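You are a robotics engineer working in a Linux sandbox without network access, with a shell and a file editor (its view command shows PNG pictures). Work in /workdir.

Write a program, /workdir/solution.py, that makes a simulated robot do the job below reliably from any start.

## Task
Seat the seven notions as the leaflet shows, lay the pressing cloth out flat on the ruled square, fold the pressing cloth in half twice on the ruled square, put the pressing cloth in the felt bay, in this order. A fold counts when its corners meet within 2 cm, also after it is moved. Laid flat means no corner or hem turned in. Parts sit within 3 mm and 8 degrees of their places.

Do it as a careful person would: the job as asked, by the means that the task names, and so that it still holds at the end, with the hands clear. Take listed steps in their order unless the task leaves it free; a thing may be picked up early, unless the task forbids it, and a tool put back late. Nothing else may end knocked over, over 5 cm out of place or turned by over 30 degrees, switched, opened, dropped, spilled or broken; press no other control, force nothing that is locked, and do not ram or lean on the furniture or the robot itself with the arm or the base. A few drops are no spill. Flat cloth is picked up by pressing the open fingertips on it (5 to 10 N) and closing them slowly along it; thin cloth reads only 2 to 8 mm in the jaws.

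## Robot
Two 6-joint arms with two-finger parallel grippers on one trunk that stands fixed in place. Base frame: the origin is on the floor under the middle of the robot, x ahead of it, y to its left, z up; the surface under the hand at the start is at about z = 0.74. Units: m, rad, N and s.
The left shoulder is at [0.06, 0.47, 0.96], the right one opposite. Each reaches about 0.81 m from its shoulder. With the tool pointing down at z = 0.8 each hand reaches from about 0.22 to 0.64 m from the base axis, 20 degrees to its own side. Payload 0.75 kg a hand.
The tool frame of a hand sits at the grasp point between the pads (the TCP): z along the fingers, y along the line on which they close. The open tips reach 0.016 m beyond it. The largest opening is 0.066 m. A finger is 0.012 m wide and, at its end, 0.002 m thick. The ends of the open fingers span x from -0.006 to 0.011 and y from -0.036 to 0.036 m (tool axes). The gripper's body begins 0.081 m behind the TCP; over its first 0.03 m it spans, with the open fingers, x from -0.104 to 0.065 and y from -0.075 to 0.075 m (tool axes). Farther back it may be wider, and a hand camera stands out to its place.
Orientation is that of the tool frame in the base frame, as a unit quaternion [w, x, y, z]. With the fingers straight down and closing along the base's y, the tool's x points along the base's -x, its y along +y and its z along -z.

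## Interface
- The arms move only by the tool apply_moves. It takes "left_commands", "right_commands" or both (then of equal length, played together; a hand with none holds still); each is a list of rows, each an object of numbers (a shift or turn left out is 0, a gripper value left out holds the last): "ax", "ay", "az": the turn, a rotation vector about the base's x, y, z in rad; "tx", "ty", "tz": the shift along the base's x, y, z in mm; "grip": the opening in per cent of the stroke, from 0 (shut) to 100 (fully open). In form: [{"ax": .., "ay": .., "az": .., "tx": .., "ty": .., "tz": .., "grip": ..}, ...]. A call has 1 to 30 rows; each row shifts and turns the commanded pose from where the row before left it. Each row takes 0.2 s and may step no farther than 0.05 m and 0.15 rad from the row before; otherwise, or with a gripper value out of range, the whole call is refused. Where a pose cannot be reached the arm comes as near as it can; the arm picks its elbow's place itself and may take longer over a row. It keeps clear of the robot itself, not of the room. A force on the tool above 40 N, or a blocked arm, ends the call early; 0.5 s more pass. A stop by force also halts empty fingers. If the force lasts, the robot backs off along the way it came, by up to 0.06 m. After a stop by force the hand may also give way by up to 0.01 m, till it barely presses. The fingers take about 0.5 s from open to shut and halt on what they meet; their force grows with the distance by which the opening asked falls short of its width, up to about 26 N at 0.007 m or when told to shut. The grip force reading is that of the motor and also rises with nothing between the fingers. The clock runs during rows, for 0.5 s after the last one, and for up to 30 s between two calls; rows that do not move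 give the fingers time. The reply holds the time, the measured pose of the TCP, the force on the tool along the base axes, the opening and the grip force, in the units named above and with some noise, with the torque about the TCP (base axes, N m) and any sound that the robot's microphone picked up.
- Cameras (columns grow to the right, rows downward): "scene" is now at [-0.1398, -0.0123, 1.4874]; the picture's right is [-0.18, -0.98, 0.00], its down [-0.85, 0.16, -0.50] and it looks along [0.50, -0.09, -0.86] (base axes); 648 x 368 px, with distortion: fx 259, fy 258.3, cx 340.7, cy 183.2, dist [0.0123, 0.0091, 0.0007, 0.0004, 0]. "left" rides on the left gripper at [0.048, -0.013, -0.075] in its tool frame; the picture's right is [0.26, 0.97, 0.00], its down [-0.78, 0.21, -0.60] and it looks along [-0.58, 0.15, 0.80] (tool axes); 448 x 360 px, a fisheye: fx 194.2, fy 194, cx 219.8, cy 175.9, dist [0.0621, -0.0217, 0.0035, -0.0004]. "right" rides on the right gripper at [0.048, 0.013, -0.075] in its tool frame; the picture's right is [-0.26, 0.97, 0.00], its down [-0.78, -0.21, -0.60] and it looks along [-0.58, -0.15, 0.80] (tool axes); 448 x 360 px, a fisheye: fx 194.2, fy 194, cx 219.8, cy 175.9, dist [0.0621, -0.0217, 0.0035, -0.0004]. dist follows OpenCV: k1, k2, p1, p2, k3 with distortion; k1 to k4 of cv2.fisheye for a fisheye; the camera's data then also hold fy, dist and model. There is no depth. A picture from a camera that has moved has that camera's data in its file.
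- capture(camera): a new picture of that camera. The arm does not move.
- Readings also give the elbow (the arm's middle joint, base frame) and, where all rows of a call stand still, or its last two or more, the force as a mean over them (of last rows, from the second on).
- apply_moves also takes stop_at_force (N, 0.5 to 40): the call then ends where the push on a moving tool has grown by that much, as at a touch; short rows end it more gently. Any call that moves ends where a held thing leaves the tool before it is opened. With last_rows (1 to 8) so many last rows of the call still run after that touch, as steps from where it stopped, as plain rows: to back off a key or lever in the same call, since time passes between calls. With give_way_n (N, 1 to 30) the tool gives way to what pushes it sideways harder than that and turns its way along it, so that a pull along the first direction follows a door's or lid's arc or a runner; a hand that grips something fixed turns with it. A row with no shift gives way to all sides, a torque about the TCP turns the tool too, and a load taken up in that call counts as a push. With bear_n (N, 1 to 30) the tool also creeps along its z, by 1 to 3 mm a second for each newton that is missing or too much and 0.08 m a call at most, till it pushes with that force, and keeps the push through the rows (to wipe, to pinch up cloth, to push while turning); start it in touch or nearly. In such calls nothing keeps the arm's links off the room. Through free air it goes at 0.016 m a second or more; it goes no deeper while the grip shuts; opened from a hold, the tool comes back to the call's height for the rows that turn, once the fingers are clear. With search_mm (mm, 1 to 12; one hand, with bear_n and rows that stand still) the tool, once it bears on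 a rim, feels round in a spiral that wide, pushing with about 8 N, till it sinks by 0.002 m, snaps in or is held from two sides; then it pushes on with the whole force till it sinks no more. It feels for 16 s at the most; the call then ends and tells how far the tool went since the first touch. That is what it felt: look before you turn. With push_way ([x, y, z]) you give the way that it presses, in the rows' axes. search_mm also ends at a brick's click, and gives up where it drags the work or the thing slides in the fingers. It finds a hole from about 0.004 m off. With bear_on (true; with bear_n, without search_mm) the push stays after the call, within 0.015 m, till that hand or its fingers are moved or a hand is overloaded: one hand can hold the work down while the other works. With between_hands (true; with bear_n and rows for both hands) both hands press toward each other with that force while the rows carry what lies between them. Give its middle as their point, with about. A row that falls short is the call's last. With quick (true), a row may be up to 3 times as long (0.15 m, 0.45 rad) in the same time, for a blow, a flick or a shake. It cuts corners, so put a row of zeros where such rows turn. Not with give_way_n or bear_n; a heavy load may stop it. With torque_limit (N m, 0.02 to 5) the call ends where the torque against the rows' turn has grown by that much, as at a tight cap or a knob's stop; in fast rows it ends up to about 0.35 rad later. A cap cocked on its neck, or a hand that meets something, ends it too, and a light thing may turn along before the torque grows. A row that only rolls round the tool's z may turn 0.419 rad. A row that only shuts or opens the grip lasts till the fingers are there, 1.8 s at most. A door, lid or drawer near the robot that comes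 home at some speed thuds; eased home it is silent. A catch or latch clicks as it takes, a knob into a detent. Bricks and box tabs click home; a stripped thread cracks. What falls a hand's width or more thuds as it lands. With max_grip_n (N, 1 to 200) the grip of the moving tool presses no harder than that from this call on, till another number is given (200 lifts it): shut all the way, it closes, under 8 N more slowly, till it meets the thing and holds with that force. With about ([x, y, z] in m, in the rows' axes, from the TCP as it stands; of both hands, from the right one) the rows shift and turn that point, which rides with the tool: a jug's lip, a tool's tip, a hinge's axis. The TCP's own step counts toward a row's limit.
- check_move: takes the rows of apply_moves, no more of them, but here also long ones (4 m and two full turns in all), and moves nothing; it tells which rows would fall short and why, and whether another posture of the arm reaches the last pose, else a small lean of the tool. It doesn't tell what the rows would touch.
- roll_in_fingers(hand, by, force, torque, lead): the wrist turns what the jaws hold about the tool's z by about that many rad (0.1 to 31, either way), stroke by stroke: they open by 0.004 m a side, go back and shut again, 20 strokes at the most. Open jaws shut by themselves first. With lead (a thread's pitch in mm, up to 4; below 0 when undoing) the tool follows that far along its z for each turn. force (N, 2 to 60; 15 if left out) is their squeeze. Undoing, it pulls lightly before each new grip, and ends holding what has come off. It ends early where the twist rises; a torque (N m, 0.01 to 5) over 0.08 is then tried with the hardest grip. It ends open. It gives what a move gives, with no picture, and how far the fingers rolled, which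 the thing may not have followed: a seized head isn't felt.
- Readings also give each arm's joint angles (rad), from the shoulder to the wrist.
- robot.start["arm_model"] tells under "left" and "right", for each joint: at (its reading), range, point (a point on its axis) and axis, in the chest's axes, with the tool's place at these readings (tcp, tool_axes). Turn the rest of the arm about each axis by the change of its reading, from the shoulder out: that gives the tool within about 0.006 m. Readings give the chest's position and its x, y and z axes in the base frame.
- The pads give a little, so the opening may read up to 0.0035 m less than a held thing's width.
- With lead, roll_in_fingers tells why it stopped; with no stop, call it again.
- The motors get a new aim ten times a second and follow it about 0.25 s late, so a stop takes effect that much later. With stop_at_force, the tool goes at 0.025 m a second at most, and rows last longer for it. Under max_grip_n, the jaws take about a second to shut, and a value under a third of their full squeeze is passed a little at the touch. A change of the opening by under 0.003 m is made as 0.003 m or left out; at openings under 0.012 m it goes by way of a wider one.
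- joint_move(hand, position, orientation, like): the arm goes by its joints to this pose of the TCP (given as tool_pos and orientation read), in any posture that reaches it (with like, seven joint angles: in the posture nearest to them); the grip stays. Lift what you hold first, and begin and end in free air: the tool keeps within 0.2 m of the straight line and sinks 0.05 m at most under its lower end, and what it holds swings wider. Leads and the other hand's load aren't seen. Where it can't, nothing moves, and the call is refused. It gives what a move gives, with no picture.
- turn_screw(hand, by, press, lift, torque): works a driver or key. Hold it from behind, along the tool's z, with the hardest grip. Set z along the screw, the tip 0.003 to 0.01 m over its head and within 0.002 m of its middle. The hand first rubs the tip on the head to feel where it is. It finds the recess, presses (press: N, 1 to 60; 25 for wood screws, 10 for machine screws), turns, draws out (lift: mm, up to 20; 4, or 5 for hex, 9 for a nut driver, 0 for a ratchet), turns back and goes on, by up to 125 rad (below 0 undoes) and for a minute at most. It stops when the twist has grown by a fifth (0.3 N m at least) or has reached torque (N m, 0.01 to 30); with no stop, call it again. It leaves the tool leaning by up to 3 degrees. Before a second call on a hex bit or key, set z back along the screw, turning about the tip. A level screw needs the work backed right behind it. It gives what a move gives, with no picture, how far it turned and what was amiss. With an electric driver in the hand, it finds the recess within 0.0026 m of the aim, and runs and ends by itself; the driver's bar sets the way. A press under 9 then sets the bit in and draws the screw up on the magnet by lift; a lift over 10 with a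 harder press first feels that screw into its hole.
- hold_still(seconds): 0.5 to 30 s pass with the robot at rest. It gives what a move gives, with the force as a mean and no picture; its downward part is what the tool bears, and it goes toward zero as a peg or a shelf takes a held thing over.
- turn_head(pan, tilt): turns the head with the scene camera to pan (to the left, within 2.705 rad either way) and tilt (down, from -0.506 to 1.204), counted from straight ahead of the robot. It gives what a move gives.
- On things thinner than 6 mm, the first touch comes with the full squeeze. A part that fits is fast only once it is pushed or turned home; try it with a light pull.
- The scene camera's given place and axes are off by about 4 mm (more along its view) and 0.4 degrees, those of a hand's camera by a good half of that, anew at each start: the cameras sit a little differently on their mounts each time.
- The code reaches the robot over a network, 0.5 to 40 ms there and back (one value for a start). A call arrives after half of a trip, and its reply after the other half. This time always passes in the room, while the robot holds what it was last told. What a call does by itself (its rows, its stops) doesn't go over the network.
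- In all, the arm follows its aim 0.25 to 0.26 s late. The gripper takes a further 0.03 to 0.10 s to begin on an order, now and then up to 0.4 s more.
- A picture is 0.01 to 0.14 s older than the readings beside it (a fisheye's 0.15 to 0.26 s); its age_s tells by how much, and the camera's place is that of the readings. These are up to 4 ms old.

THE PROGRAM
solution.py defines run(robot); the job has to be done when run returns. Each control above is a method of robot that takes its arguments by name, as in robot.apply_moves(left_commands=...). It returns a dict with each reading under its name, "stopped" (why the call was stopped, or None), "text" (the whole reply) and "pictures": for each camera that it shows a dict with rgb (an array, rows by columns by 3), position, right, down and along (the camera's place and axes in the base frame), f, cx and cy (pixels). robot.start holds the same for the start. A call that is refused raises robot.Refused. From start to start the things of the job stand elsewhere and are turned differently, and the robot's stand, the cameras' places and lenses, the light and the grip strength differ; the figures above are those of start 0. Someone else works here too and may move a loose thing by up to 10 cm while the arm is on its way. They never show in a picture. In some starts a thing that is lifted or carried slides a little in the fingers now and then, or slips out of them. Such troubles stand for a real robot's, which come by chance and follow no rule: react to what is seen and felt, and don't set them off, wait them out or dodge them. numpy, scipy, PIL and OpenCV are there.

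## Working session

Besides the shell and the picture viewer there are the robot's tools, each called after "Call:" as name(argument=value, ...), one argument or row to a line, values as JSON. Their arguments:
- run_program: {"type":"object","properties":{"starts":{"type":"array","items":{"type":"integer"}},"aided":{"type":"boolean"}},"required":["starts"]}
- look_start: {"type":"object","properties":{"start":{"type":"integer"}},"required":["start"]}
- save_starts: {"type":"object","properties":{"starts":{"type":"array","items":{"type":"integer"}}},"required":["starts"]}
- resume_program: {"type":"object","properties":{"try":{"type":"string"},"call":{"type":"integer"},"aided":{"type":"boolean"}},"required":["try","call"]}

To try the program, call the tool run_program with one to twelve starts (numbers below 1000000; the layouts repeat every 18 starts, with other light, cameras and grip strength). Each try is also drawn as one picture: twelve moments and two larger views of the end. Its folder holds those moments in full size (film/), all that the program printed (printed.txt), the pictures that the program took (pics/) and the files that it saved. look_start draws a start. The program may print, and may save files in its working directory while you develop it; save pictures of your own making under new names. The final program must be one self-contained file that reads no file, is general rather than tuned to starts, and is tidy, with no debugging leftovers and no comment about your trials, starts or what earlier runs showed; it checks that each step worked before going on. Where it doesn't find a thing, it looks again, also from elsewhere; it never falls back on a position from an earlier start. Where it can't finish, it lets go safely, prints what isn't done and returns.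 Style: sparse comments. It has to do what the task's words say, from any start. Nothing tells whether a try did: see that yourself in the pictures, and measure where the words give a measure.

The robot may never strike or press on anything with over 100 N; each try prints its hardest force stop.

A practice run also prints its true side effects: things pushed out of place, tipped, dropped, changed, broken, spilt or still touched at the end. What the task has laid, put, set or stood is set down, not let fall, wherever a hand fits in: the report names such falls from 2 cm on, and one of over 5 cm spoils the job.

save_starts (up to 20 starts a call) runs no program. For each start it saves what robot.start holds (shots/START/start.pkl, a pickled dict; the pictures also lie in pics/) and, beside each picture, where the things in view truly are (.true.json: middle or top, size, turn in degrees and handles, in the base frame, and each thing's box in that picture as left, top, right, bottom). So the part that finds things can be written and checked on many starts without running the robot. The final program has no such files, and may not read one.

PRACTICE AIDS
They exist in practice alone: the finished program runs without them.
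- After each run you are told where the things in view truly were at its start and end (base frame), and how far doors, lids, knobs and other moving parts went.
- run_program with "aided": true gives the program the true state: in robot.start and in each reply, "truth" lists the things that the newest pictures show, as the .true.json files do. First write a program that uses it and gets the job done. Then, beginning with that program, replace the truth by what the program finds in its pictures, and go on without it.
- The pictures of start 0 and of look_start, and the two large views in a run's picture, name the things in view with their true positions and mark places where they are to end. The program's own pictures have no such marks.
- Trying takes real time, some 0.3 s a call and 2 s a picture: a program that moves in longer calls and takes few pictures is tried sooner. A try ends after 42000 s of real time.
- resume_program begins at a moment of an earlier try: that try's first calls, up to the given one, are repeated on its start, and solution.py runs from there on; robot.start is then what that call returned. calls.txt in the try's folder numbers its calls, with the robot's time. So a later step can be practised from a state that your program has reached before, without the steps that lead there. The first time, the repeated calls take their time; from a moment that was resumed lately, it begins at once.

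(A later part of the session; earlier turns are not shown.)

Call:
run_program(
  starts=[0],
  aided=true,
)

```text
start 0: the program ran to its end; ended at 313 s after 244 calls; force stops 0; side effects: visit chalk is still touched; picture: runs/079_start0/film.png
truly, at the start (base frame, m): blue cotton reel middle [0.363, 0.155, 0.764], turned 179.0 degrees; red cotton reel middle [0.37, 0.352, 0.764], turned -89.0 degrees; black cotton reel middle [0.392, 0.268, 0.764], turned 78.0 degrees; tailors thimble middle [0.297, 0.219, 0.755], turned 163.0 degrees; round tape measure middle [0.281, 0.357, 0.755], turned 74.0 degrees; little pincushion middle [0.293, 0.271, 0.763], turned -150.0 degrees; chalk pen middle [0.311, 0.174, 0.776], turned 47.0 degrees; pressing cloth middle [0.52, 0.341, 0.756], its own corners [[0.473, 0.446, 0.741], [0.46, 0.3, 0.74], [0.578, 0.287, 0.741], [0.589, 0.436, 0.741]], 30% lying open; ruled square top [0.4, -0.08, 0.74], turned -90.0 degrees; felt bay top [0.475, -0.415, 0.748], turned -90.0 degrees; pink notions tray middle [0.323, 0.255, 0.746], turned -89.0 degrees; patched orange t-shirt middle [0.756, 0.321, 0.778], its own corners (two of the hem, then the upper outer ends) [[0.786, 0.298, 0.745], [0.728, 0.309, 0.745], [0.661, 0.288, 0.745], [0.806, 0.364, 0.745]], the middle of its top edge [0.721, 0.325, 0.804], 17% lying open; mending basket middle [0.745, 0.315, 0.767], turned -90.0 degrees
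truly, at the end (base frame, m): blue cotton reel middle [0.342, -0.317, 0.78], turned 118.0 degrees; red cotton reel middle [0.319, -0.007, 0.76], turned -132.0 degrees; black cotton reel middle [0.344, 0.254, 0.764], turned 100.0 degrees; tailors thimble middle [0.254, 0.283, 0.753], turned -2.0 degrees; round tape measure middle [0.261, 0.19, 0.755], turned -47.0 degrees; little pincushion middle [0.338, 0.319, 0.763], turned -150.0 degrees; chalk pen middle [0.31, 0.173, 0.789], turned 47.0 degrees; pressing cloth middle [0.52, 0.341, 0.756], its own corners [[0.473, 0.446, 0.741], [0.46, 0.3, 0.74], [0.578, 0.287, 0.741], [0.589, 0.436, 0.741]], 30% lying open; ruled square top [0.4, -0.08, 0.74], turned -90.0 degrees; pink notions tray middle [0.322, 0.255, 0.746], turned -89.0 degrees; leaflet middle [0.691, -0.06, 0.873], turned -84.0 degrees; wooden fitting tray middle [0.41, -0.415, 0.758], turned -90.0 degrees
 0.4  1.  10.9]
   down [6.2 3.1 6.1] [ 2.7  0.5 16.5]
True
   seated [20.5  7.9 12. ] 68
== call 110 t 143.9 blue reel
126 hold l True 0.0296 [ 4.5 -0.4 23.2] 0.71 [-0.7  0.4  1.9] 1
131 hold l True 0.0296 [ 4.6 -0.2 23.5] 0.65 [-0.3  0.7  1.6] 0
   [call 141 stop] None ["left hand out of reach, approached as far as the arm can: row 1 (row 1: the arm can't take that pose from this posture; short by 0.0 m and 0.052 rad)"]
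red reel True False
   seated [ -2.4 377.9  -8. ] 0
== call 152 t 198.1 red reel
168 hold l True 0.0296 [ 0.1 -0.3 22.7] 0.75 [0.1 0.3 1.9] 0
   [call 169 stop] None ['left hand out of reach, approached as far as the arm can: row 9 (row 9: the arm would meet the other arm; short by 0.019 m and 0.035 rad)']
black reel False False
   seated [  9.6 695.9 149. ] 0
== call 173 t 222.6 black reel
   [call 174 ] ['heard: thud']
189 hold l True 0.0177 [ 2.4 -0.4 21.2] 0.73 [-0.9  1.   2.9] 0
   [call 190 stop] None ['left hand out of reach, approached as far as the arm can: row 8 (row 8: the arm would meet the other arm; short by 0.004 m and 0.0 rad)']
thimble False False
   seated [  6.6 754.9 145.5] 1
== call 194 t 249.7 thimble
   [call 195 ] ['heard: thud']
215 hold l True 0.042 [ 1.5  0.5 26.7] 0.85 [ 1.4  0.3 -0.8] 0
   [call 216 stop] None ['left hand out of reach, approached as far as the arm can: row 16 (row 16: the arm would meet the other arm; short by 0.021 m and 0.035 rad)']
tape measure False False
   seated [ 65.5 585.9 148. ] 0
== call 220 t 280.9 tape measure
   [call 221 ] ['heard: thud']
pincushion False False
   seated [ 75.6 738.9  -4. ] 0
== call 228 t 290.2 pincushion
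   [call 231 stop] stopped in row 6 (left hand): the arm was blocked (hand on the other arm); the commanded pose is now the measured one []
   [call 237 stop] stopped in row 6 (left hand): the arm was blocked (hand on the other arm); the commanded pose is now the measured one []
244 hold l True 0.0148 [ 2.2  0.9 41.3] 0.76 [0.4 1.1 0.5] 0
Traceback (most recent call last):
  File "solution.py", line 1712, in devrun
    try: body(SPY)
         ~~~~^^^^^
  File "solution.py", line 1830, in body
    print(n.name, hand_over(rig,n,N), end=' '); rig.go(L,L.over(rig.mat([-0.07,0.33,0.18]),-0.2),within=0.02);
                  ~~~~~~~~~^^^^^^^^^
  File "solution.py", line 1263, in hand_over
    yaw = grasps(arm, notion, place, solids, tips, 0.007, [pitch])[0][1]
          ~~~~~~~~~~~~~~~~~~~~~~~~~~~~~~~~~~~~~~~~~~~~~~~~~~~~~~~~^^^
IndexError: list index out of range
```

```bash
cd /workdir && head -30 runs/079_start0/printed.txt; cat > nv.py <<'E'
from dev import *
# nv.py RUN TAGS [slice]: hand views with the held notion's outline
V=[v for r in sys.argv[1].split(',') for v in views(r) if v.fisheye and v.tag.startswith(tuple(sys.argv[2].split(',')))]
if len(sys.argv)>3: V=eval('V['+sys.argv[3]+']')
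N={n.name:n for n in the_notions()}; ims=[]
for v in V:
    im=big(v.rgb,2)
    if hasattr(v,'hold'):
        n=N[v.name]; p=v.pose*v.mount.inverse()*Pose(*v.hold); dots(im,v.project(n.outline(v,p)[0]),2,(0,255,0),0.9)
    ims.append(label(cv2.resize(im[::-1,::-1][200:,190:710],None,fx=0.6,fy=0.6,interpolation=cv2.INTER_AREA),f'{v.call} {v.tag}'))
show('a',montage(ims,5,1.0))
E
python3 nv.py 079 hand,seated :15
```

```text
== call 26 t 39.2 calibrated
54 hold l True 0.0307 [ 1.9 -0.3 23.3] 0.7 [-0.4  0.7  1.3] 1
60 hold l True 0.0307 [ 1.9 -0.2 23.4] 0.73 [0.1 1.2 1.1] 0
blue reel True 89 hold r True 0.0304 [-1.4 -0.2 24.6] 0.75 [-0.5 -1.   0.7] 0
   miss [ 4.5  2.6 -8.8] [ 2.4  0.1 21.8] [-1.5  3.9  0. ] 0.63
   miss [0.4 0.2 0.3] [ 3.8  0.5 21.8] [-0.4  0.8  0. ] 0.66
   down [1.2 1.3 2.3] [ 0.4  1.  10.9]
   down [6.2 3.1 6.1] [ 2.7  0.5 16.5]
True
   seated [20.5  7.9 12. ] 68
== call 110 t 143.9 blue reel
126 hold l True 0.0296 [ 4.5 -0.4 23.2] 0.71 [-0.7  0.4  1.9] 1
131 hold l True 0.0296 [ 4.6 -0.2 23.5] 0.65 [-0.3  0.7  1.6] 0
   [call 141 stop] None ["left hand out of reach, approached as far as the arm can: row 1 (row 1: the arm can't take that pose from this posture; short by 0.0 m and 0.052 rad)"]
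red reel True False
   seated [ -2.4 377.9  -8. ] 0
== call 152 t 198.1 red reel
168 hold l True 0.0296 [ 0.1 -0.3 22.7] 0.75 [0.1 0.3 1.9] 0
   [call 169 stop] None ['left hand out of reach, approached as far as the arm can: row 9 (row 9: the arm would meet the other arm; short by 0.019 m and 0.035 rad)']
black reel False False
   seated [  9.6 695.9 149. ] 0
== call 173 t 222.6 black reel
   [call 174 ] ['heard: thud']
189 hold l True 0.0177 [ 2.4 -0.4 21.2] 0.73 [-0.9  1.   2.9] 0
   [call 190 stop] None ['left hand out of reach, approached as far as the arm can: row 8 (row 8: the arm would meet the other arm; short by 0.004 m and 0.0 rad)']
thimble False False
   seated [  6.6 754.9 145.5] 1
== call 194 t 249.7 thimble
   [call 195 ] ['heard: thud']
215 hold l True 0.042 [ 1.5  0.5 26.7] 0.85 [ 1.4  0.3 -0.8] 0
```

View /workdir/view/a.png

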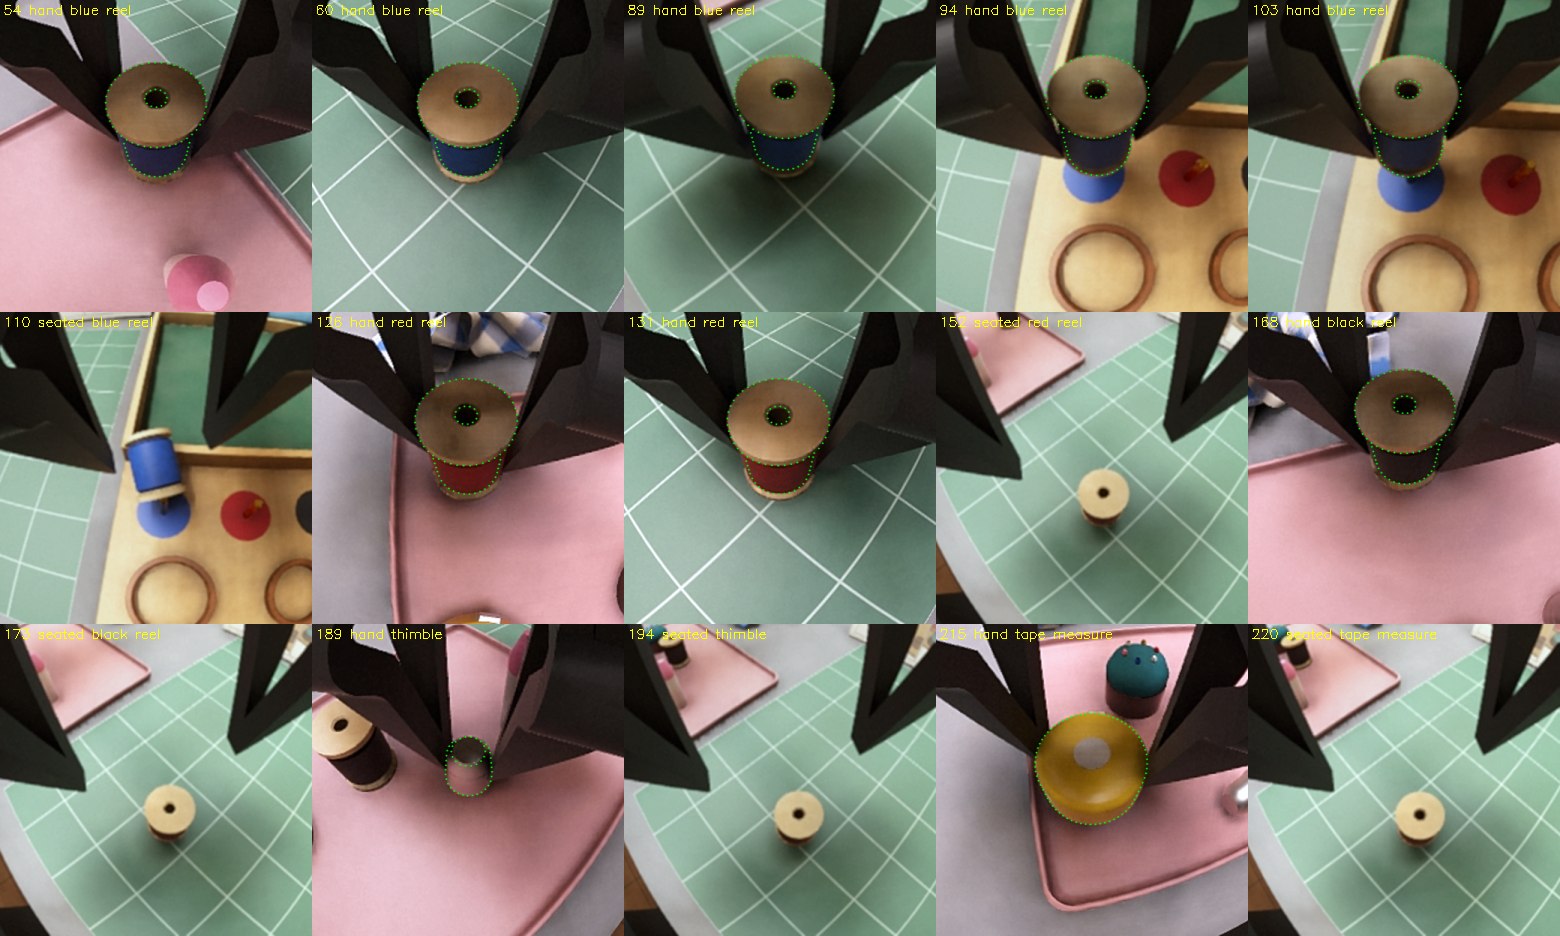

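```bash
cd /workdir && python3 - <<'P'
s=open('/workdir/src/e_tray_sight.py').read()
s=s.replace("""        hidden += [hand(finger_points(view.opening, side)) for side in (1, -1)]
""","""        for side in (1, -1):
            slices = hand(finger_points(view.opening, side)).reshape(-1, 9, 3)
            hidden += list(np.concatenate([slices[:-1], slices[1:]], 1))
""").replace("disc(3), borderValue=0","disc(2), borderValue=0")
open('/workdir/src/e_tray_sight.py','w').write(s)
from dev import *
V={v.call:v for v in views('079') if v.fisheye}; N={n.name:n for n in the_notions()}; ims=[]
for k in (60,131,189,215,244):
    v=V[k]; n=N[v.name]; p=v.pose*v.mount.inverse()*Pose(*v.hold); v.rgb=255*(v.rgb/255)**0.6*(0.75+0.25*in_clear(v)[...,None])
    ims.append(zoom(v,p([0,0,n.height/2]),0.03 if k!=189 else 0.02,330)[0])
show('a',montage(ims,5,1.0))
v=V[152]; v.clear=in_clear(v); n=N['red reel']; n.pose=Pose([0.319,-0.007,0.74],np.eye(3)); n.pose.p+=v.mat.p-v.truth['ruled square']['top']
x,y,z=n.pose.p; pl=Plan((x-.06,x+.06),(y-.06,y+.06),0.001,z); print(n.response(v,pl)[0].max(), n.fit(v,n.pose,[0.003,0.003,0,0,0,0],[4,2,2]).share, spot(n,v))
print([(k,V[k].tag) for k in V if 135<k<153])
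P
grep -n "^1[34][0-9] " runs/079_start0/calls.txt | cut -c1-150 | head -24
```

```text
0.95080626 0.5070422535211268 None
[(150, 'R clear_look<pick_up'), (152, 'seated red reel')]
130:130 171.0 s hold_still
131:131 171.0 s capture
132:132 172.3 s apply_moves
133:133 173.0 s apply_moves
134:134 173.8 s apply_moves
135:135 174.5 s apply_moves
136:136 175.2 s apply_moves
137:137 175.9 s apply_moves
138:138 176.7 s apply_moves
139:139 177.4 s apply_moves
140:140 178.1 s apply_moves
141:141 180.2 s apply_moves
142:142 181.3 s apply_moves
143:143 184.3 s apply_moves
144:144 187.4 s apply_moves
145:145 189.4 s apply_moves
146:146 190.2 s apply_moves
147:147 194.3 s apply_moves
148:148 196.0 s apply_moves
149:149 197.0 s hold_still
```

View /workdir/view/a.png

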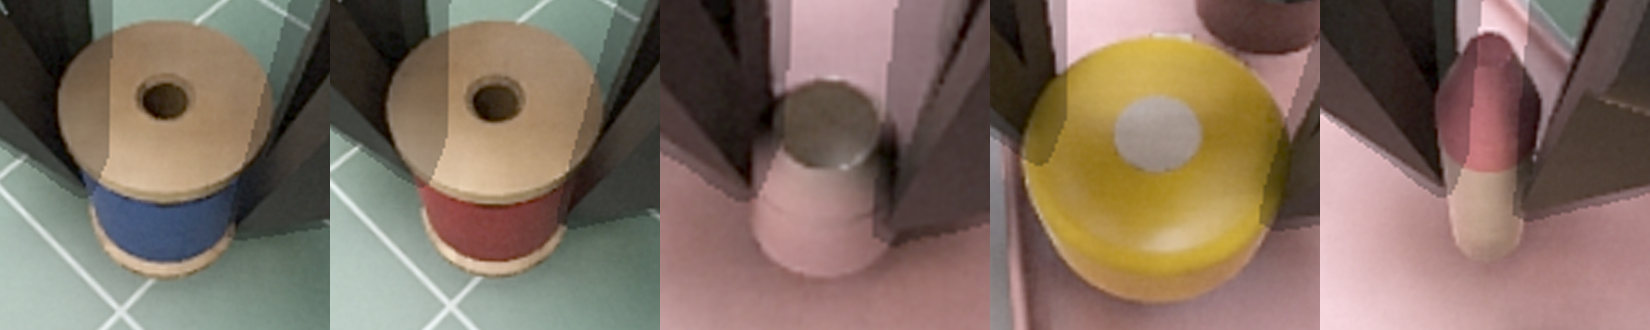

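```bash
cd /workdir && python3 - <<'P'
s=open('/workdir/src/e_tray_sight.py').read()
a=s.index('def edges'); b=s.index('def fit_outline')
s=s[:a]+'''def edges(view, clear, dark):
    """The response to steps in colour; at the points marked dark, only to those that are darker on the right."""
    image = np.log(view.rgb + 15)

    def response(uv):
        steps = rise(sample(image, uv))
        steps = np.where(np.reshape(dark, (-1, 1)), -steps[..., :2].mean(-1), length(steps))
        return steps * (sample(clear, uv[:, uv.shape[1] // 2]) > 0.5)[:, None]

    return response


'''+s[b:]
s=s.replace("def __init__(self, *profile):\n        self.radius, self.height = np.max(profile, 0) / 1e3","def __init__(self, *profile, dark=False):\n        self.dark, (self.radius, self.height) = dark, np.max(profile, 0) / 1e3")
open('/workdir/src/e_tray_sight.py','w').write(s)
s=open('/workdir/src/f_notion_sight.py').read()
s=s.replace("curves.append((points[free], along[free]))","curves.append((points[free], along[free], np.full(free.sum(), part.dark)))")
a=s.index('    def fit('); b=s.index('    def response')
s=s[:a]+'''    def fit(self, view, clear, pose, spread, spans):
        """Fits its outline; share is the part of it that lies on edges, among the part that is shown."""
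        points, along, dark = self.outline(view, pose)
        middle = pose * flat_pose(0, 0, 0, self.height / 2)
        fit = fit_outline(view, (points, along), middle, edges(view, clear, dark), spread, spans, 0.06)
        shown = sample(clear, view.project(fit.change(points))) > 0.5
        near = np.abs(fit.miss) < 0.5 + 0.0004 * view.focal[0] / length(middle.p - view.pose.p)
        fit.pose, fit.shown, fit.share = fit.change * pose, shown.mean(), near.sum() / max(shown.sum(), 1)
        return fit

'''+s[b:]
s=s.replace("notion.fit(view, Pose(plan","notion.fit(view, view.clear, Pose(plan")
open('/workdir/src/f_notion_sight.py','w').write(s)
P
cat > t_prof2.py <<'E'
from dev import *
V=[v for r in sys.argv[1].split(',') for v in views(r) if hasattr(v,'hold')]; N={n.name:n for n in the_notions()}
MOD={'reel':(lambda a:[Turned((a[0],39.2),(a[0],39.3),dark=True),Turned((16,a[1]),(16,38.5),(a[2],40)),Turned((a[3],a[4]),(a[3],37),dark=True),Turned((a[5],0),(16,1.5),(16,2.5))],[3.2,37,15,13.5,3,15.5]),
'thimble':(lambda a:[Turned((a[0],22.9),(a[0],23)),Turned((10.2,0),(10.2,2.5),(a[1],12),(a[2],19))],[6.3,9,8]),
'tape':(lambda a:[Turned((a[0],21.9),(a[0],22)),Turned((a[1],0),(22.5,3),(22.5,a[2]),(a[3],22))],[7,21.5,19,20]),
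'pincushion':(lambda a:[Turned((a[0],a[1]),(19.1,22),(a[2],30),(12,35),(5,38)),Turned((a[3],0),(18,14),dark=True)],[17.5,15,17.5,18]),
'pen':(lambda a:[Turned((8,a[0]),(8,47),(a[1],54),(a[2],64)),Turned((a[3],0),(7.5,44))],[44,6.6,3.1,7.5])}
ims=[]
for key,(mk,a) in MOD.items():
    W=[v for v in V if key in v.name]; a=np.array(a,float); a0=a.copy()
    if not W: continue
    n=N[W[0].name]
    for v in W:
        v.ones=np.ones(v.rgb.shape[:2],np.float32); v.hand=v.pose*v.mount.inverse(); v.P=v.hand*Pose(*v.hold); v.P=flat_pose(*v.P([0,0,n.height])[:2],bearing(v.P.R[:,0]),v.P.p[2])
    def cost(a,refit):
        n.parts=mk(a); c=0
        for v in W:
            f=n.fit(v,v.ones,v.P,[0.002,0.002,0.002,0.02,0.03,0],[8,5,3,2] if refit==2 else [2,2])
            if refit: v.P=f.pose; v.f=f
            c+=np.mean(np.minimum(f.miss**2,1.0))
        return c/len(W)
    cost(a,2); best=cost(a,1)
    for st in (0.4,0.4,0.2,0.1):
        for i in range(len(a)):
            for d in (st,-st):
                b=a.copy(); b[i]+=d*(1 if a0[i]<30 else 1.5); c=cost(b,0)
                if c<best-0.002: a=b; best=cost(a,1); break
    cost(a,1); print(key,a.round(2),round(best,3))
    for v in W[:9]:
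        h=v.hand.inverse()*v.P; t=[t for k,t in v.truth.items() if k.endswith(v.name) or k==v.name.replace(' ',' cotton ')][0]
        print('  ',v.call,(1e3*h.p).round(1),np.degrees(np.arcsin(h.R[:2,2])).round(1),round(v.f.share,2),(1e3*(v.P([0,0,n.height/2])-tpos(v,t['name']))).round(1),t['tilt'])
    v=W[len(W)//2]; im=big(255*(v.rgb/255)**0.7,4); uv=v.project(n.outline(v,v.P)[0]); dots(im,uv,4,(0,255,0),1); c=(uv.mean(0)*4).astype(int); ims.append(im[c[1]-240:c[1]+240,c[0]-200:c[0]+200][::-1,::-1])
show('a',montage(ims,5,0.8))
E
python3 t_prof2.py 079
```

```text
reel [ 4.1 35.8 14.2 14.5  3.2 16.1] 0.331
   54 [ 0.7  0.2 23.1] [ 0.4 -0.3] 0.82 [0.8 0.2 1.5] 1
   60 [ 0.6  0.4 23.2] [ 0.8 -0.5] 0.89 [1.  0.4 1.3] 0
   89 [-1.7 -0.2 24. ] [-0.2 -0.1] 0.81 [-0.3 -0.7  1.3] 0
   94 [-3.1 -0.2 23.8] [ 1.4 -0.1] 0.83 [ 0.1 -0.2  1.8] 1
   103 [-1.  -0.4 23.6] [-0.4  0.8] 0.76 [-1.  -0.4  2.6] 3
   126 [ 3.8 -0.7 22.9] [-0.9  0.9] 0.81 [ 0.2 -0.1  2.3] 1
   131 [ 3.1 -0.  23.3] [0.3 0.2] 0.9 [ 0.4 -0.2  1.8] 0
   168 [-1.2  0.3 22.4] [ 0.9 -0.3] 0.89 [1.2 0.2 2.1] 0
thimble [5.9 9.  8.4] 0.214
   189 [ 1.5 -0.1 24.1] [-0.1 -0.5] 0.93 [-0.3  0.3 -0. ] 0
tape [ 7.2 21.9 18.5 20. ] 0.1
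   215 [ 2.5  0.  25.5] [-2.3  0.1] 0.97 [0.6 0.2 0.4] 0
pen [45.2  7.4  3.1  7.5] 0.248
   244 [ 2.   1.  41.7] [-0.2 -0.7] 0.87 [0.4 0.8 0.1] 0
```

View /workdir/view/a.png

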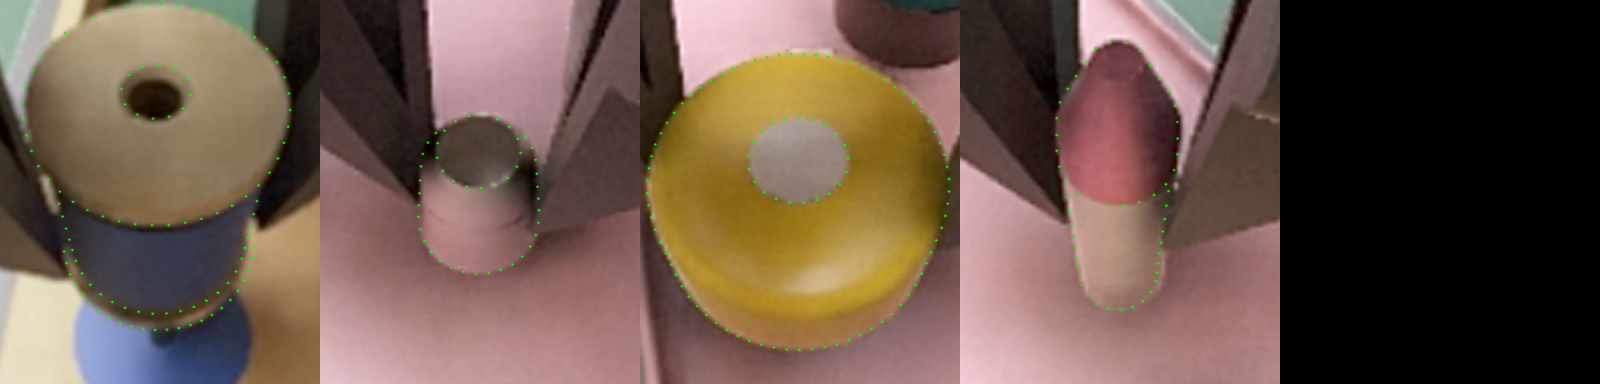

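```bash
cd /workdir && cat > t_prof3.py <<'E'
from dev import *
V=[v for r in sys.argv[1].split(',') for v in views(r) if hasattr(v,'hold') and 'reel' in v.name and v.call!=103]; n=the_notions()[0]
mk=lambda a:[Turned((a[0],a[6]),(a[0],a[6]+.05),dark=True),Turned((a[2],a[1]),(a[2],a[7]),(a[2]-1,40)),Turned((a[3],a[4]),(a[3],37),dark=True),Turned((a[2]-1,0),(a[2],a[5]),(a[2],3))]
a=np.array([3.3,37,16.2,14.3,3.2,0.7,39.3,39.3]); W=V
for v in W:
    v.ones=np.ones(v.rgb.shape[:2],np.float32); v.hand=v.pose*v.mount.inverse(); v.P=v.hand*Pose(*v.hold); v.P=flat_pose(*v.P([0,0,n.height])[:2],bearing(v.P.R[:,0]),tpos(v,v.name.replace(' ',' cotton '))[2]-0.02)
def cost(a,refit):
    n.parts=mk(a); c=0
    for v in W:
        f=n.fit(v,v.ones,v.P,[0.002,0.002,0.0003 if refit<2 else 0,0.02,0.03,0],[8,5,3,2] if refit==2 else [3,2])
        if refit==2: v.P=f.pose
        v.f=f; c+=np.mean(1-np.exp(-f.miss**2/0.8))+0.02*((f.pose.p[2]-v.P.p[2])/0.001)**2
    return c/len(W)
cost(a,2); best=cost(a,1)
for st in (0.5,0.5,0.3,0.3,0.15,0.15):
    for i in range(len(a)):
        for d in (st,-st):
            b=a.copy(); b[i]+=d; c=cost(b,0)
            if c<best-0.001: a=b; best=c; break
    cost(a,2); best=cost(a,1)
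print(a.round(2),round(best,3))
for v in W[:9]:
    v.P=v.f.pose; h=v.hand.inverse()*v.P; t=v.truth[v.name.replace(' ',' cotton ')]
    print('  ',v.call,(1e3*h.p).round(1),np.degrees(np.arcsin(h.R[:2,2])).round(1),round(v.f.share,2),(1e3*(v.P([0,0,n.height/2])-tpos(v,t['name']))).round(1),t['tilt'])
ims=[]
for v in W[1:6:2]:
    im=big(255*(v.rgb/255)**0.7,4); uv=v.project(n.outline(v,v.P)[0]); dots(im,uv,4,(0,255,0),1); c=(uv.mean(0)*4).astype(int); ims.append(im[c[1]-240:c[1]+240,c[0]-200:c[0]+200][::-1,::-1])
T=[v for r in ('078_start0','078_start11') for v in views(r) if v.tag=='tray']; k=0
for v in T:
    tr=see_tray(v,None)
    for y in (0.09,0.03,-0.03):
        c=tr([-0.088,y,0]); d=unit(c-v.pose.p)
        if 0.7<-d[2]<0.8 and sample(in_clear(v),v.project(c+UP*np.array([[0],[0.03]]))).min()>0.5 and k<2:
            k+=1; im=big(v.rgb,8); uv=v.project(c+UP*0.015); side=unit(np.cross(d,UP))
            for z in (0,0.02,0.025,0.03,0.035): dots(im,v.project(c+UP*z+side*np.array([[-0.0025],[0.0025]])),8,(0,255,0),1.5)
            c=(uv*8).astype(int); ims.append(cv2.copyMakeBorder(im,300,300,300,300,0)[c[1]+60:c[1]+540,c[0]+100:c[0]+500][::-1,::-1])
show('a',montage(ims,5,0.8))
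E
python3 t_prof3.py 079
```

```text
[ 3.45 36.85 16.2  14.8   4.    0.5  38.65 39.65] 0.272
   54 [ 0.2  0.3 24.9] [ 0.3 -0.2] 0.82 [ 1.3 -0.1 -0.3] 1
   60 [ 0.1  0.4 24.8] [ 0.7 -0.3] 0.91 [ 1.3  0.  -0.3] 0
   89 [-2.  -0.3 25.7] [-0.4 -0. ] 0.82 [ 0.  -0.3 -0.4] 0
   94 [-3.6 -0.3 25.6] [ 1.3 -0.2] 0.86 [ 0.7 -0.2 -0. ] 1
   126 [ 2.4  0.3 25.1] [ 0.  -0.3] 0.89 [1.4 0.2 0. ] 1
   131 [ 2.5  0.3 25.2] [0.2 0. ] 0.9 [ 0.9 -0.7 -0.1] 0
   168 [-1.8  0.4 24.3] [ 0.9 -0.1] 0.86 [ 1.8 -0.1  0.3] 0
```

View /workdir/view/a.png

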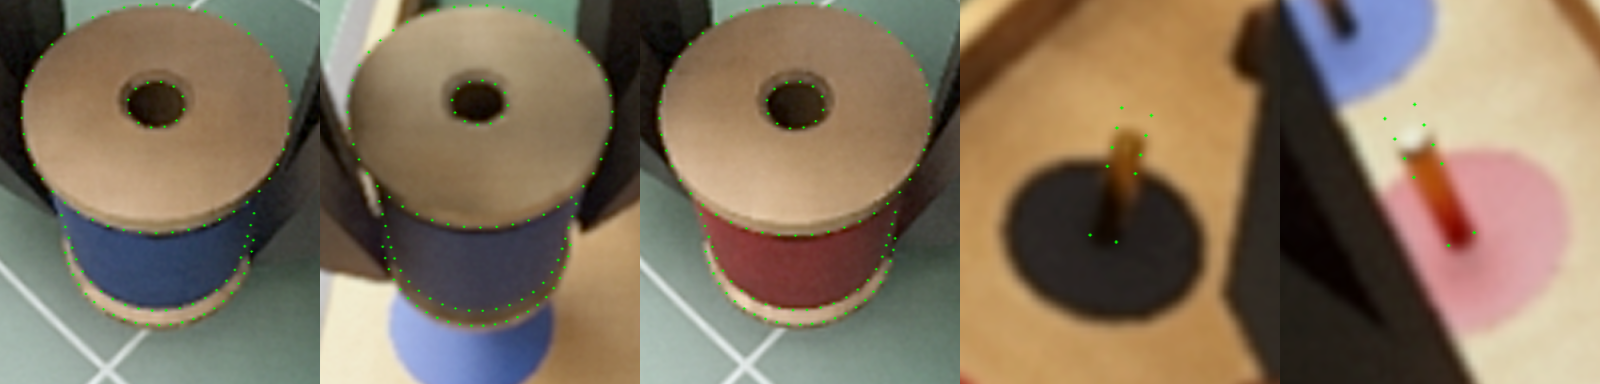

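```bash
cd /workdir && python3 - <<'P'
s=open('/workdir/src/f_notion_sight.py').read()
a=s.index('def the_notions'); b=s.index('def sightings')
s=s[:a]+'''def the_notions():
    """In the leaflet's order."""
    reel = [Turned((3.5, 38.7), dark=True), Turned((16.2, 36.9), (16.2, 39.5), (15.2, 40)),
            Turned((14.8, 4), (14.8, 37), dark=True), Turned((15.2, 0), (16.2, 0.5), (16.2, 3))]
    thimble = [Turned((5.9, 23)), Turned((10.2, 0), (10.2, 2.5), (8.4, 19))]
    tape = [Turned((7.2, 22)), Turned((21.9, 0), (22.5, 3), (22.5, 18.5), (20, 22))]
    cushion = [Turned((17.5, 15), (19.1, 22), (17.5, 30), (12, 35), (5, 38)), Turned((18, 0), (18, 14), dark=True)]
    pen = [Turned((8, 45), (8, 47), (7.4, 54), (3.1, 64)), Turned((7.5, 0), (7.5, 44))]
    return [Notion(colour + " reel", reel, darkness, (40, (0, 2.5), (6, 12)), seat, 28, (10, 30), colour)
            for seat, colour in enumerate(("blue", "red", "black"))] + [
        Notion("thimble", thimble, glint, (22, (0, 4), (7.5, 10)), 3, 14, (5, 11)),
        Notion("tape measure", tape, yellow, (20, (17, 22), (25, 32)), 4, 8, (10, 16)),
        Notion("pincushion", cushion, teal, (27, (0, 16), (22, 28)), 5, 8, (11, 22)),
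        Notion("chalk pen", pen, magenta, (51, (0, 5), (11, 16)), 6, 22, (27, 40))]


'''+s[b:]
s=s.replace("0.0133 * heading","0.0148 * heading").replace("[0.003, 0.003, 0, 0, 0, 0], [4, 2, 2]","[0.003, 0.003, 0.001, 0, 0, 0], [4, 2, 2]").replace("share > 0.6 and","share > 0.55 and")
open('/workdir/src/f_notion_sight.py','w').write(s)
s=open('/workdir/src/f_notions.py').read()
a=s.index('def spot'); b=s.index('def grasp(')
s=s[:a]+'''def spot(notion, view, within=0.02):
    """The notion's pose if the view shows it standing about where it was."""
    x, y, z = notion.pose.p
    plan = Plan((x - 0.04 - within, x + 0.04 + within), (y - 0.04 - within, y + 0.04 + within), 0.001, z)
    for pose in sightings(notion, [view], plan, 3):
        if length(pose.p - notion.pose.p) < within:
            return pose
    fit = notion.fit(view, view.clear, notion.pose, [0.003, 0.003, 0.001, 0, 0, 0], [6, 4, 2, 2])
    return fit.pose if fit.shown > 0.7 and fit.share > 0.7 else None


'''+s[b:]
a=s.index('def check_hold'); b=s.index('def holding')
s=s[:a]+'''def check_hold(arm, notion, view):
    """Measures how the notion sits between the fingers; False if it is not there."""
    if not holds(arm, notion):
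        return False
    hand, clear = view.pose * view.mount.inverse(), np.ones_like(view.clear)
    fit = notion.fit(view, clear, hand * notion.hold, [0.002, 0.0005, 0.002, 0.002, notion.height / 2, 0], [5, 3, 2, 2])
    if fit.share < 0.75:
        fits = [notion.fit(view, clear, hand * notion.hold * Pose([x, 0, z], turn([0, tilt, 0])), [0.004, 0.0005, 0.004, 0.002, 0.1, 0], [8, 5, 3, 2])
                for x, z, tilt in lattice([-0.004, 0, 0.004], [0.005, 0, -0.005, -0.01], [-0.2, 0, 0.2])]
        fit = max([fit] + fits, key=lambda other: other.share + 0.08 * (other is fit))
    if fit.share > 0.5:
        notion.hold = hand.inverse() * fit.pose
    notion.pose = hand * notion.hold
    notion.fitted = fit
    return True


'''+s[b:]
s=s.replace("    base = notion.hold.p[2] if False else 0\n","")
s=s.replace("    rig.go(arm, holding(notion, place - UP * 0.0005, yaw), 0.003, within=0.0015)\n","    rig.move({arm: holding(notion, place - UP * 0.0005, yaw)}, 0.003)\n")
a=s.index('def insert'); b=s.index('def seat_notion')
s=s[:a]+'''def off_seat(rig, notion, notions):
    """Where the held notion's foot is from its seat and how much it tilts, with the seat's place; None if unseen."""
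    tray = look_at_tray(rig, notions, notion)
    if tray is None:
        return None
    seat = tray(notion.seat)
    rig.tray = flat_pose(0, 0, bearing(tray.R[:, 0]), TABLE + BOARD)
    rig.tray.p[:2] = (seat - rig.tray(notion.seat))[:2]
    return notion.pose.p - seat, length(np.cross(notion.pose.R[:, 2], tray.R[:, 2])), seat


def line_up(rig, notion, notions, yaw, aim):
    for _ in range(5):
        seen = off_seat(rig, notion, notions)
        if seen is None:
            return None
        off, tilt, seat = seen
        print("   off", (1e3 * off).round(1), round(np.degrees(tilt), 1), (1e3 * notion.hold.p).round(1), round(notion.fitted.share, 2))
        if length((off - aim)[:2]) > 0.015:
            return None
        if length((off - aim)[:2]) < 0.0006 and abs((off - aim)[2]) < 0.004:
            break
        rig.go(rig.right, holding(notion, seat + aim, yaw), 0.008, within=0.0005)
    return seat


def insert(rig, notion, notions, yaw):
    """Lowers the notion onto its seat; where it catches on the way in, it is tried a little aside."""
    arm = rig.right
    for aside in [np.zeros(3)] * 2 + list(0.0013 * heading(np.array([0, 2, 1, 3]) * np.pi / 2)):
        seat = line_up(rig, notion, notions, yaw, aside + UP * (notion.entry + 0.006))
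        if seat is None:
            return False
        rig.move({arm: holding(notion, seat + aside + UP * (notion.entry - 0.005), yaw)}, 0.0025)
        seen = off_seat(rig, notion, notions)
        if seen is None:
            return False
        off, tilt, seat = seen
        print("   in ", (1e3 * off).round(1), round(np.degrees(tilt), 1), (1e3 * notion.hold.p).round(1), round(notion.fitted.share, 2), arm.force)
        if off[2] < notion.entry - 0.0025 and length(off[:2]) < 0.003 and tilt < 0.09:
            rig.move({arm: holding(notion, seat, yaw)}, 0.004)
            print("   down", (1e3 * ((arm.pose * notion.hold).p - seat)).round(1), arm.force)
            return True
        rig.move({arm: arm.pose.shifted(UP * (notion.entry + 0.006 - off[2]))}, 0.005)
    return False


'''+s[b:]
open('/workdir/src/f_notions.py','w').write(s)
s=open('/workdir/e49.py').read()
s=s.replace("    if arm is RIG.left or not r or sys._getframe(1).f_code.co_name=='pick_up': print","    if not r or sys._getframe(1).f_code.co_name=='pick_up' or n.fitted.share<0.7: print")
s=s[:s.index('    for n in N:')]+'''    for n in N:
        if not hand_over(rig,n,N): print('hand over failed',n.name); return
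        rig.go(L,L.over(rig.mat([-0.07,0.33,0.18]),-0.2),within=0.02)
        if not seat_notion(rig,n,N): print('seat failed',n.name); return
        v=clear_look(rig,R); LOG[-1]['tag']='seated '+n.name
        p,t=where(n); print('   seated',(1e3*(p-rig.tray(n.seat))).round(1),t['tilt']); mark(rig,n.name)
'''
open('/workdir/e49.py','w').write(s)
P
./x.sh e49.py
```

```text
(no output)
```

Call:
run_program(
  starts=[0],
  aided=true,
)

```text
start 0: the program ran to its end; ended at 249 s after 205 calls; force stops 0; side effects: none; picture: runs/080_start0/film.png
truly, at the start (base frame, m): blue cotton reel middle [0.363, 0.155, 0.764], turned 179.0 degrees; red cotton reel middle [0.37, 0.352, 0.764], turned -89.0 degrees; black cotton reel middle [0.392, 0.268, 0.764], turned 78.0 degrees; tailors thimble middle [0.297, 0.219, 0.755], turned 163.0 degrees; round tape measure middle [0.281, 0.357, 0.755], turned 74.0 degrees; little pincushion middle [0.293, 0.271, 0.763], turned -150.0 degrees; chalk pen middle [0.311, 0.174, 0.776], turned 47.0 degrees; pressing cloth middle [0.52, 0.341, 0.756], its own corners [[0.473, 0.446, 0.741], [0.46, 0.3, 0.74], [0.578, 0.287, 0.741], [0.589, 0.436, 0.741]], 30% lying open; ruled square top [0.4, -0.08, 0.74], turned -90.0 degrees; felt bay top [0.475, -0.415, 0.748], turned -90.0 degrees; pink notions tray middle [0.323, 0.255, 0.746], turned -89.0 degrees; patched orange t-shirt middle [0.756, 0.321, 0.778], its own corners (two of the hem, then the upper outer ends) [[0.786, 0.298, 0.745], [0.728, 0.309, 0.745], [0.661, 0.288, 0.745], [0.806, 0.364, 0.745]], the middle of its top edge [0.721, 0.325, 0.804], 17% lying open; mending basket middle [0.745, 0.315, 0.767], turned -90.0 degrees
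truly, at the end (base frame, m): blue cotton reel middle [0.322, -0.326, 0.768], turned 125.0 degrees; red cotton reel middle [0.321, -0.386, 0.768], turned 128.0 degrees; black cotton reel middle [0.37, 0.171, 0.764], turned 78.0 degrees; tailors thimble middle [0.298, 0.219, 0.755], turned 163.0 degrees; round tape measure middle [0.281, 0.357, 0.755], turned 74.0 degrees; little pincushion middle [0.293, 0.271, 0.763], turned -150.0 degrees; chalk pen middle [0.311, 0.174, 0.776], turned 47.0 degrees; pressing cloth middle [0.52, 0.341, 0.756], its own corners [[0.473, 0.446, 0.741], [0.46, 0.3, 0.74], [0.578, 0.287, 0.741], [0.589, 0.436, 0.741]], 30% lying open; ruled square top [0.4, -0.08, 0.74], turned -90.0 degrees; felt bay top [0.474, -0.415, 0.748], turned -90.0 degrees; pink notions tray middle [0.323, 0.255, 0.746], turned -89.0 degrees; wooden fitting tray middle [0.409, -0.416, 0.758], turned -90.0 degrees; mending basket middle [0.745, 0.315, 0.767], turned -90.0 degrees; patched orange t-shirt middle [0.756, 0.321, 0.778], its own corners (two of the hem, then the upper outer ends) [[0.786, 0.298, 0.745], [0.728, 0.309, 0.745], [0.661, 0.288, 0.745], [0.806, 0.364, 0.745]], the middle of its top edge [0.721, 0.325, 0.804], 17% lying open; folded blue t-shirt middle [0.705, -0.47, 0.771], turned -89.0 degrees; folded blue t-shirt middle [0.715, -0.466, 0.75], turned -91.0 degrees
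== call 29 t 41.3 calibrated
54 hold l True 0.0304 [-0.2  0.7 22.9] 0.85 [ 1.7 -0.1  0. ] 0
101 hold r True 0.0304 [ 3.5 -0.1 29.7] 0.89 [-0.1  0.4  0.3] 0
   off [ 1.4 -1.1 39.6] 2.0 [ 2.  -0.4 29.7] 0.87
   off [-0.6 -0.1 35. ] 0.4 [ 2.6 -0.3 29.3] 0.85
   in  [ 0.1 -1.  22.8] 4.7 [ 2.  -0.4 28.9] 0.97 [1.6 2.2 4.3]
   down [-0.1 -1.1  0.6] [-8.2 -2.4  5.1]
   seated [ 0.8 -1.1  0. ] 0
== call 126 t 152.4 blue reel
143 hold l True 0.0296 [ 2.2 -0.1 24.3] 0.81 [ 2.2  0.6 -0.1] 0
181 hold r True 0.031 [ 1.2 -0.5 25.8] 0.84 [-0.2 -0.1 -0.5] 1
   off [ 0.6 -0.  51.3] 0.8 [ 0.7 -0.4 25.8] 0.92
   off [ 0.2 -0.  34.8] 0.8 [ 0.6 -0.4 25.3] 0.88
   in  [-0.5  0.  21.9] 0.7 [ 0.5 -0.4 25.6] 0.89 [ 2.  -1.2  3.6]
   down [-0.3 -0.3  0.8] [ 2.2 -1.6  7. ]
   seated [ 0.7 -0.5  0. ] 0
== call 201 t 244.6 red reel
hand over failed black reel
```

```bash
cd /workdir && head -32 runs/080_start0/printed.txt
```

```text
== call 29 t 41.3 calibrated
54 hold l True 0.0304 [-0.2  0.7 22.9] 0.85 [ 1.7 -0.1  0. ] 0
101 hold r True 0.0304 [ 3.5 -0.1 29.7] 0.89 [-0.1  0.4  0.3] 0
   off [ 1.4 -1.1 39.6] 2.0 [ 2.  -0.4 29.7] 0.87
   off [-0.6 -0.1 35. ] 0.4 [ 2.6 -0.3 29.3] 0.85
   in  [ 0.1 -1.  22.8] 4.7 [ 2.  -0.4 28.9] 0.97 [1.6 2.2 4.3]
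   down [-0.1 -1.1  0.6] [-8.2 -2.4  5.1]
   seated [ 0.8 -1.1  0. ] 0
== call 126 t 152.4 blue reel
143 hold l True 0.0296 [ 2.2 -0.1 24.3] 0.81 [ 2.2  0.6 -0.1] 0
181 hold r True 0.031 [ 1.2 -0.5 25.8] 0.84 [-0.2 -0.1 -0.5] 1
   off [ 0.6 -0.  51.3] 0.8 [ 0.7 -0.4 25.8] 0.92
   off [ 0.2 -0.  34.8] 0.8 [ 0.6 -0.4 25.3] 0.88
   in  [-0.5  0.  21.9] 0.7 [ 0.5 -0.4 25.6] 0.89 [ 2.  -1.2  3.6]
   down [-0.3 -0.3  0.8] [ 2.2 -1.6  7. ]
   seated [ 0.7 -0.5  0. ] 0
== call 201 t 244.6 red reel
hand over failed black reel
```

```bash
cd /workdir && python3 - <<'P'
s=open('/workdir/src/f_notions.py').read()
a=s.index('def find_notions'); b=s.index('def spot')
s=s[:a]+'''def retreat(rig, arm):
    x, y, z, yaw = LOOKOUTS[arm.name][0]
    rig.go(arm, [rise_to(arm, OVERHEAD), arm.over(rig.mat([x, y, z]), yaw)], within=0.02)


def lookouts(rig, arm):
    for x, y, z, yaw in LOOKOUTS[arm.name]:
        rig.go(arm, [rise_to(arm, OVERHEAD), arm.over(rig.mat([x, y, z]), yaw)], within=0.02)
        yield


def find_notions(rig, notions):
    """Finds the loose notions, from more places while some are missing."""
    loose, views = [notion for notion in notions if not notion.seated], []
    plan = Plan((0.19, rig.mat.p[0] + 0.2), rig.mat.p[1] + np.array([-0.25, 0.62]), 0.0015, FLOOR - 0.001)
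    for arm in rig.arms:
        rig.let_go([arm], OPENING, 1)
        for _ in lookouts(rig, arm):
            views.append(clear_look(rig, arm))
            if len(views) < 3:
                continue
            taken = []
            for notion in sorted(loose, key=lambda notion: -notion.radius):
                poses = [pose for pose in sightings(notion, views, plan)
                         if all(length(pose.p - other.pose.p) > 0.8 * (other.radius + notion.radius) for other in taken)
                         and (not notion.thread or notion.wears_thread(views, pose) == notion.thread)]
                notion.pose = poses[0] if poses else None
                taken += [notion] * bool(poses)
            if len(taken) == len(loose):
                return retreat(rig, arm)
        retreat(rig, arm)


'''+s[b:]
s=s.replace("OVERHEAD = 0.835\n","""OVERHEAD = 0.835
# Places and yaws from the middle of the ruled square.
LOOKOUTS = {"left": [(-0.07, 0.32, 0.2, -0.2), (-0.07, 0.44, 0.2, -0.2), (0.02, 0.27, 0.2, -0.3), (-0.1, 0.33, 0.16, -0.9),
                     (-0.08, 0.17, 0.2, -0.6), (0.04, 0.24, 0.16, -0.3), (-0.1, 0.3, 0.16, 0.6), (0.0, 0.46, 0.17, 0.0)],
            "right": [(-0.08, -0.3, 0.19, 0.0), (-0.1, -0.25, 0.2, -0.5), (-0.08, -0.38, 0.2, 0.5), (-0.02, -0.3, 0.24, 0.0),
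                      (-0.08, -0.1, 0.2, 0.3), (-0.08, 0.03, 0.2, 0.6), (0.03, -0.08, 0.2, 0.4)]}
""")
a=s.index('def find_tray'); b=s.index('def off_seat')
s=s[:a]+'''def find_tray(rig, notions, held=None):
    for _ in lookouts(rig, rig.right):
        tray = look_at_tray(rig, notions, held)
        if tray:
            rig.tray = flat_pose(*tray.p[:2], bearing(tray.R[:, 0]), TABLE + BOARD)
            return
    raise Failed("the fitting tray was not found")


'''+s[b:]
a=s.index('def seat_notion')
s=s[:a]+'''def sits_home(rig, notion, notions):
    view = clear_look(rig, rig.right)
    tray = see_tray(view, rig.tray, [rig.tray(other.seat + other.points) for other in notions if other.seated]) or rig.tray
    fit = notion.fit(view, view.clear, tray * Pose(notion.seat, np.eye(3)), [0.002, 0.002, 0.003, 0.05, 0.05, 0], [5, 3, 2, 2])
    off = tray.local(fit.pose([0, 0, notion.height / 2])) - notion.seat - UP * notion.height / 2
    print("   home", (1e3 * off).round(1), round(np.degrees(length(np.cross(fit.pose.R[:, 2], tray.R[:, 2]))), 1), round(fit.share, 2))
    return fit.share > 0.5 and length(off[:2]) < 0.003 and off[2] < 0.003


def seat_notion(rig, notion, notions):
    arm, solids = rig.right, obstacles(rig, notions, notion)
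    _, yaw, pitch = grasps(arm, notion, rig.tray(notion.seat), solids, notion.tips, 0.005)[0]

    def choose():
        options = grasps(arm, notion, notion.pose.p, solids, notion.tips, 0.007, [pitch])
        return options[0][1:] if options else None

    if not pick_up(rig, arm, notion, choose, notion.tips):
        return False
    above = holding(notion, rig.tray(notion.seat) + UP * (notion.entry + 0.008), yaw)
    if not carry(rig, arm, notion, above, solids + [Solid(rig.tray, [-0.18, -0.125, -BOARD], [0.18, 0.125, 0.03])]):
        return False
    if not insert(rig, notion, notions, yaw):
        return False
    release(rig, arm, notion)
    notion.seated = True
    notion.seated = sits_home(rig, notion, notions)
    return notion.seated


def relay_place(rig):
    return np.array([max(0.31, rig.mat.p[0] - 0.15), min(0.0, rig.mat.p[1] + 0.15), TABLE])


def stand_at_relay(rig, arm, notion, solids):
    yaw, lean = yaw_and_lean(arm.pose.R)
    place, options = relay_place(rig), None
    while not options:
        options = grasps(arm, notion, place, solids, 0.01, 0.007, [lean @ heading(yaw)[:2]])
        place = place if options else place + 0.02 * unit([0.3, arm.side, 0])
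    yaw = options[0][1]
    if not carry(rig, arm, notion, holding(notion, place + UP * 0.01, yaw), solids):
        return False
    if not check_hold(arm, notion, clear_look(rig, arm)):
        return False
    rig.go(arm, holding(notion, place + UP * 0.006, yaw), 0.01, within=0.002)
    rig.move({arm: holding(notion, place - UP * 0.0005, yaw)}, 0.003)
    release(rig, arm, notion)
    notion.pose = Pose(place, np.eye(3))
    return True


def seat_notions(rig):
    notions = the_notions()
    find_tray(rig, notions)
    for notion in notions:
        for _ in range(6):
            if notion.pose is None:
                find_notions(rig, notions)
            if notion.pose is None:
                break
            arm = rig.right if length(rig.right.lean_to_reach(notion.pose.p + UP * 0.03)) == 0 else rig.left
            done = seat_notion(rig, notion, notions) if arm is rig.right else hand_over(rig, notion, notions)
            if not done and holds(arm, notion):
                find_tray(rig, notions, notion) if arm is rig.right else None
                done = stand_at_relay(rig, arm, notion, obstacles(rig, notions, notion))
            retreat(rig, arm)
            if notion.seated:
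                break
            if not done:
                notion.pose = None
        if not notion.seated:
            raise Failed(f"the {notion.name} could not be seated")
'''
a=s.index('    if not pick_up(rig, arm, notion, choose, tips):'); b=s.index('def look_at_tray')
s=s[:a]+"    return pick_up(rig, arm, notion, choose, tips) and stand_at_relay(rig, arm, notion, solids)\n\n\n"+s[b:]
open('/workdir/src/f_notions.py','w').write(s)
s=open('/workdir/e49.py').read()
s=s[:s.index('def body')]+'''_st=Rig.settle
def settle(s,goals,within=0.001,tries=8):
    n=SPY.n; r=_st(s,goals,within,tries)
    if SPY.n-n>3: print('   settle',SPY.n,SPY.n-n,within,[(a.pose.twist_to(g)*1e3).round(1).tolist() for a,g in goals.items()],sys._getframe(2).f_code.co_name)
    return r
Rig.settle=settle
def loud(name):
    f=globals()[name]
    def g(rig,n,*a):
        r=f(rig,n,*a)
        if name=='seat_notion': LOG[-1]['tag']='seated '+n.name
        if not r or name=='seat_notion': p,t=where(n); print(SPY.n,name,n.name,r,(1e3*(p-rig.tray(n.seat))).round(1),t['tilt']); STATES[SPY.n]=state(rig)
        return r
    globals()[name]=g
loud('seat_notion'); loud('hand_over')
def body(robot):
    rig,L,R=begin(robot) if 'STATE' not in globals() else resume(robot)
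    seat_notions(rig); rig.park(L,R); mark(rig,'seated')
'''
s=s.replace("if not r or sys._getframe(1).f_code.co_name=='pick_up' or n.fitted.share<0.7","if not r or n.fitted.share<0.7")
open('/workdir/e49.py','w').write(s)
P
./x.sh e49.py
```

```text
(no output)
```

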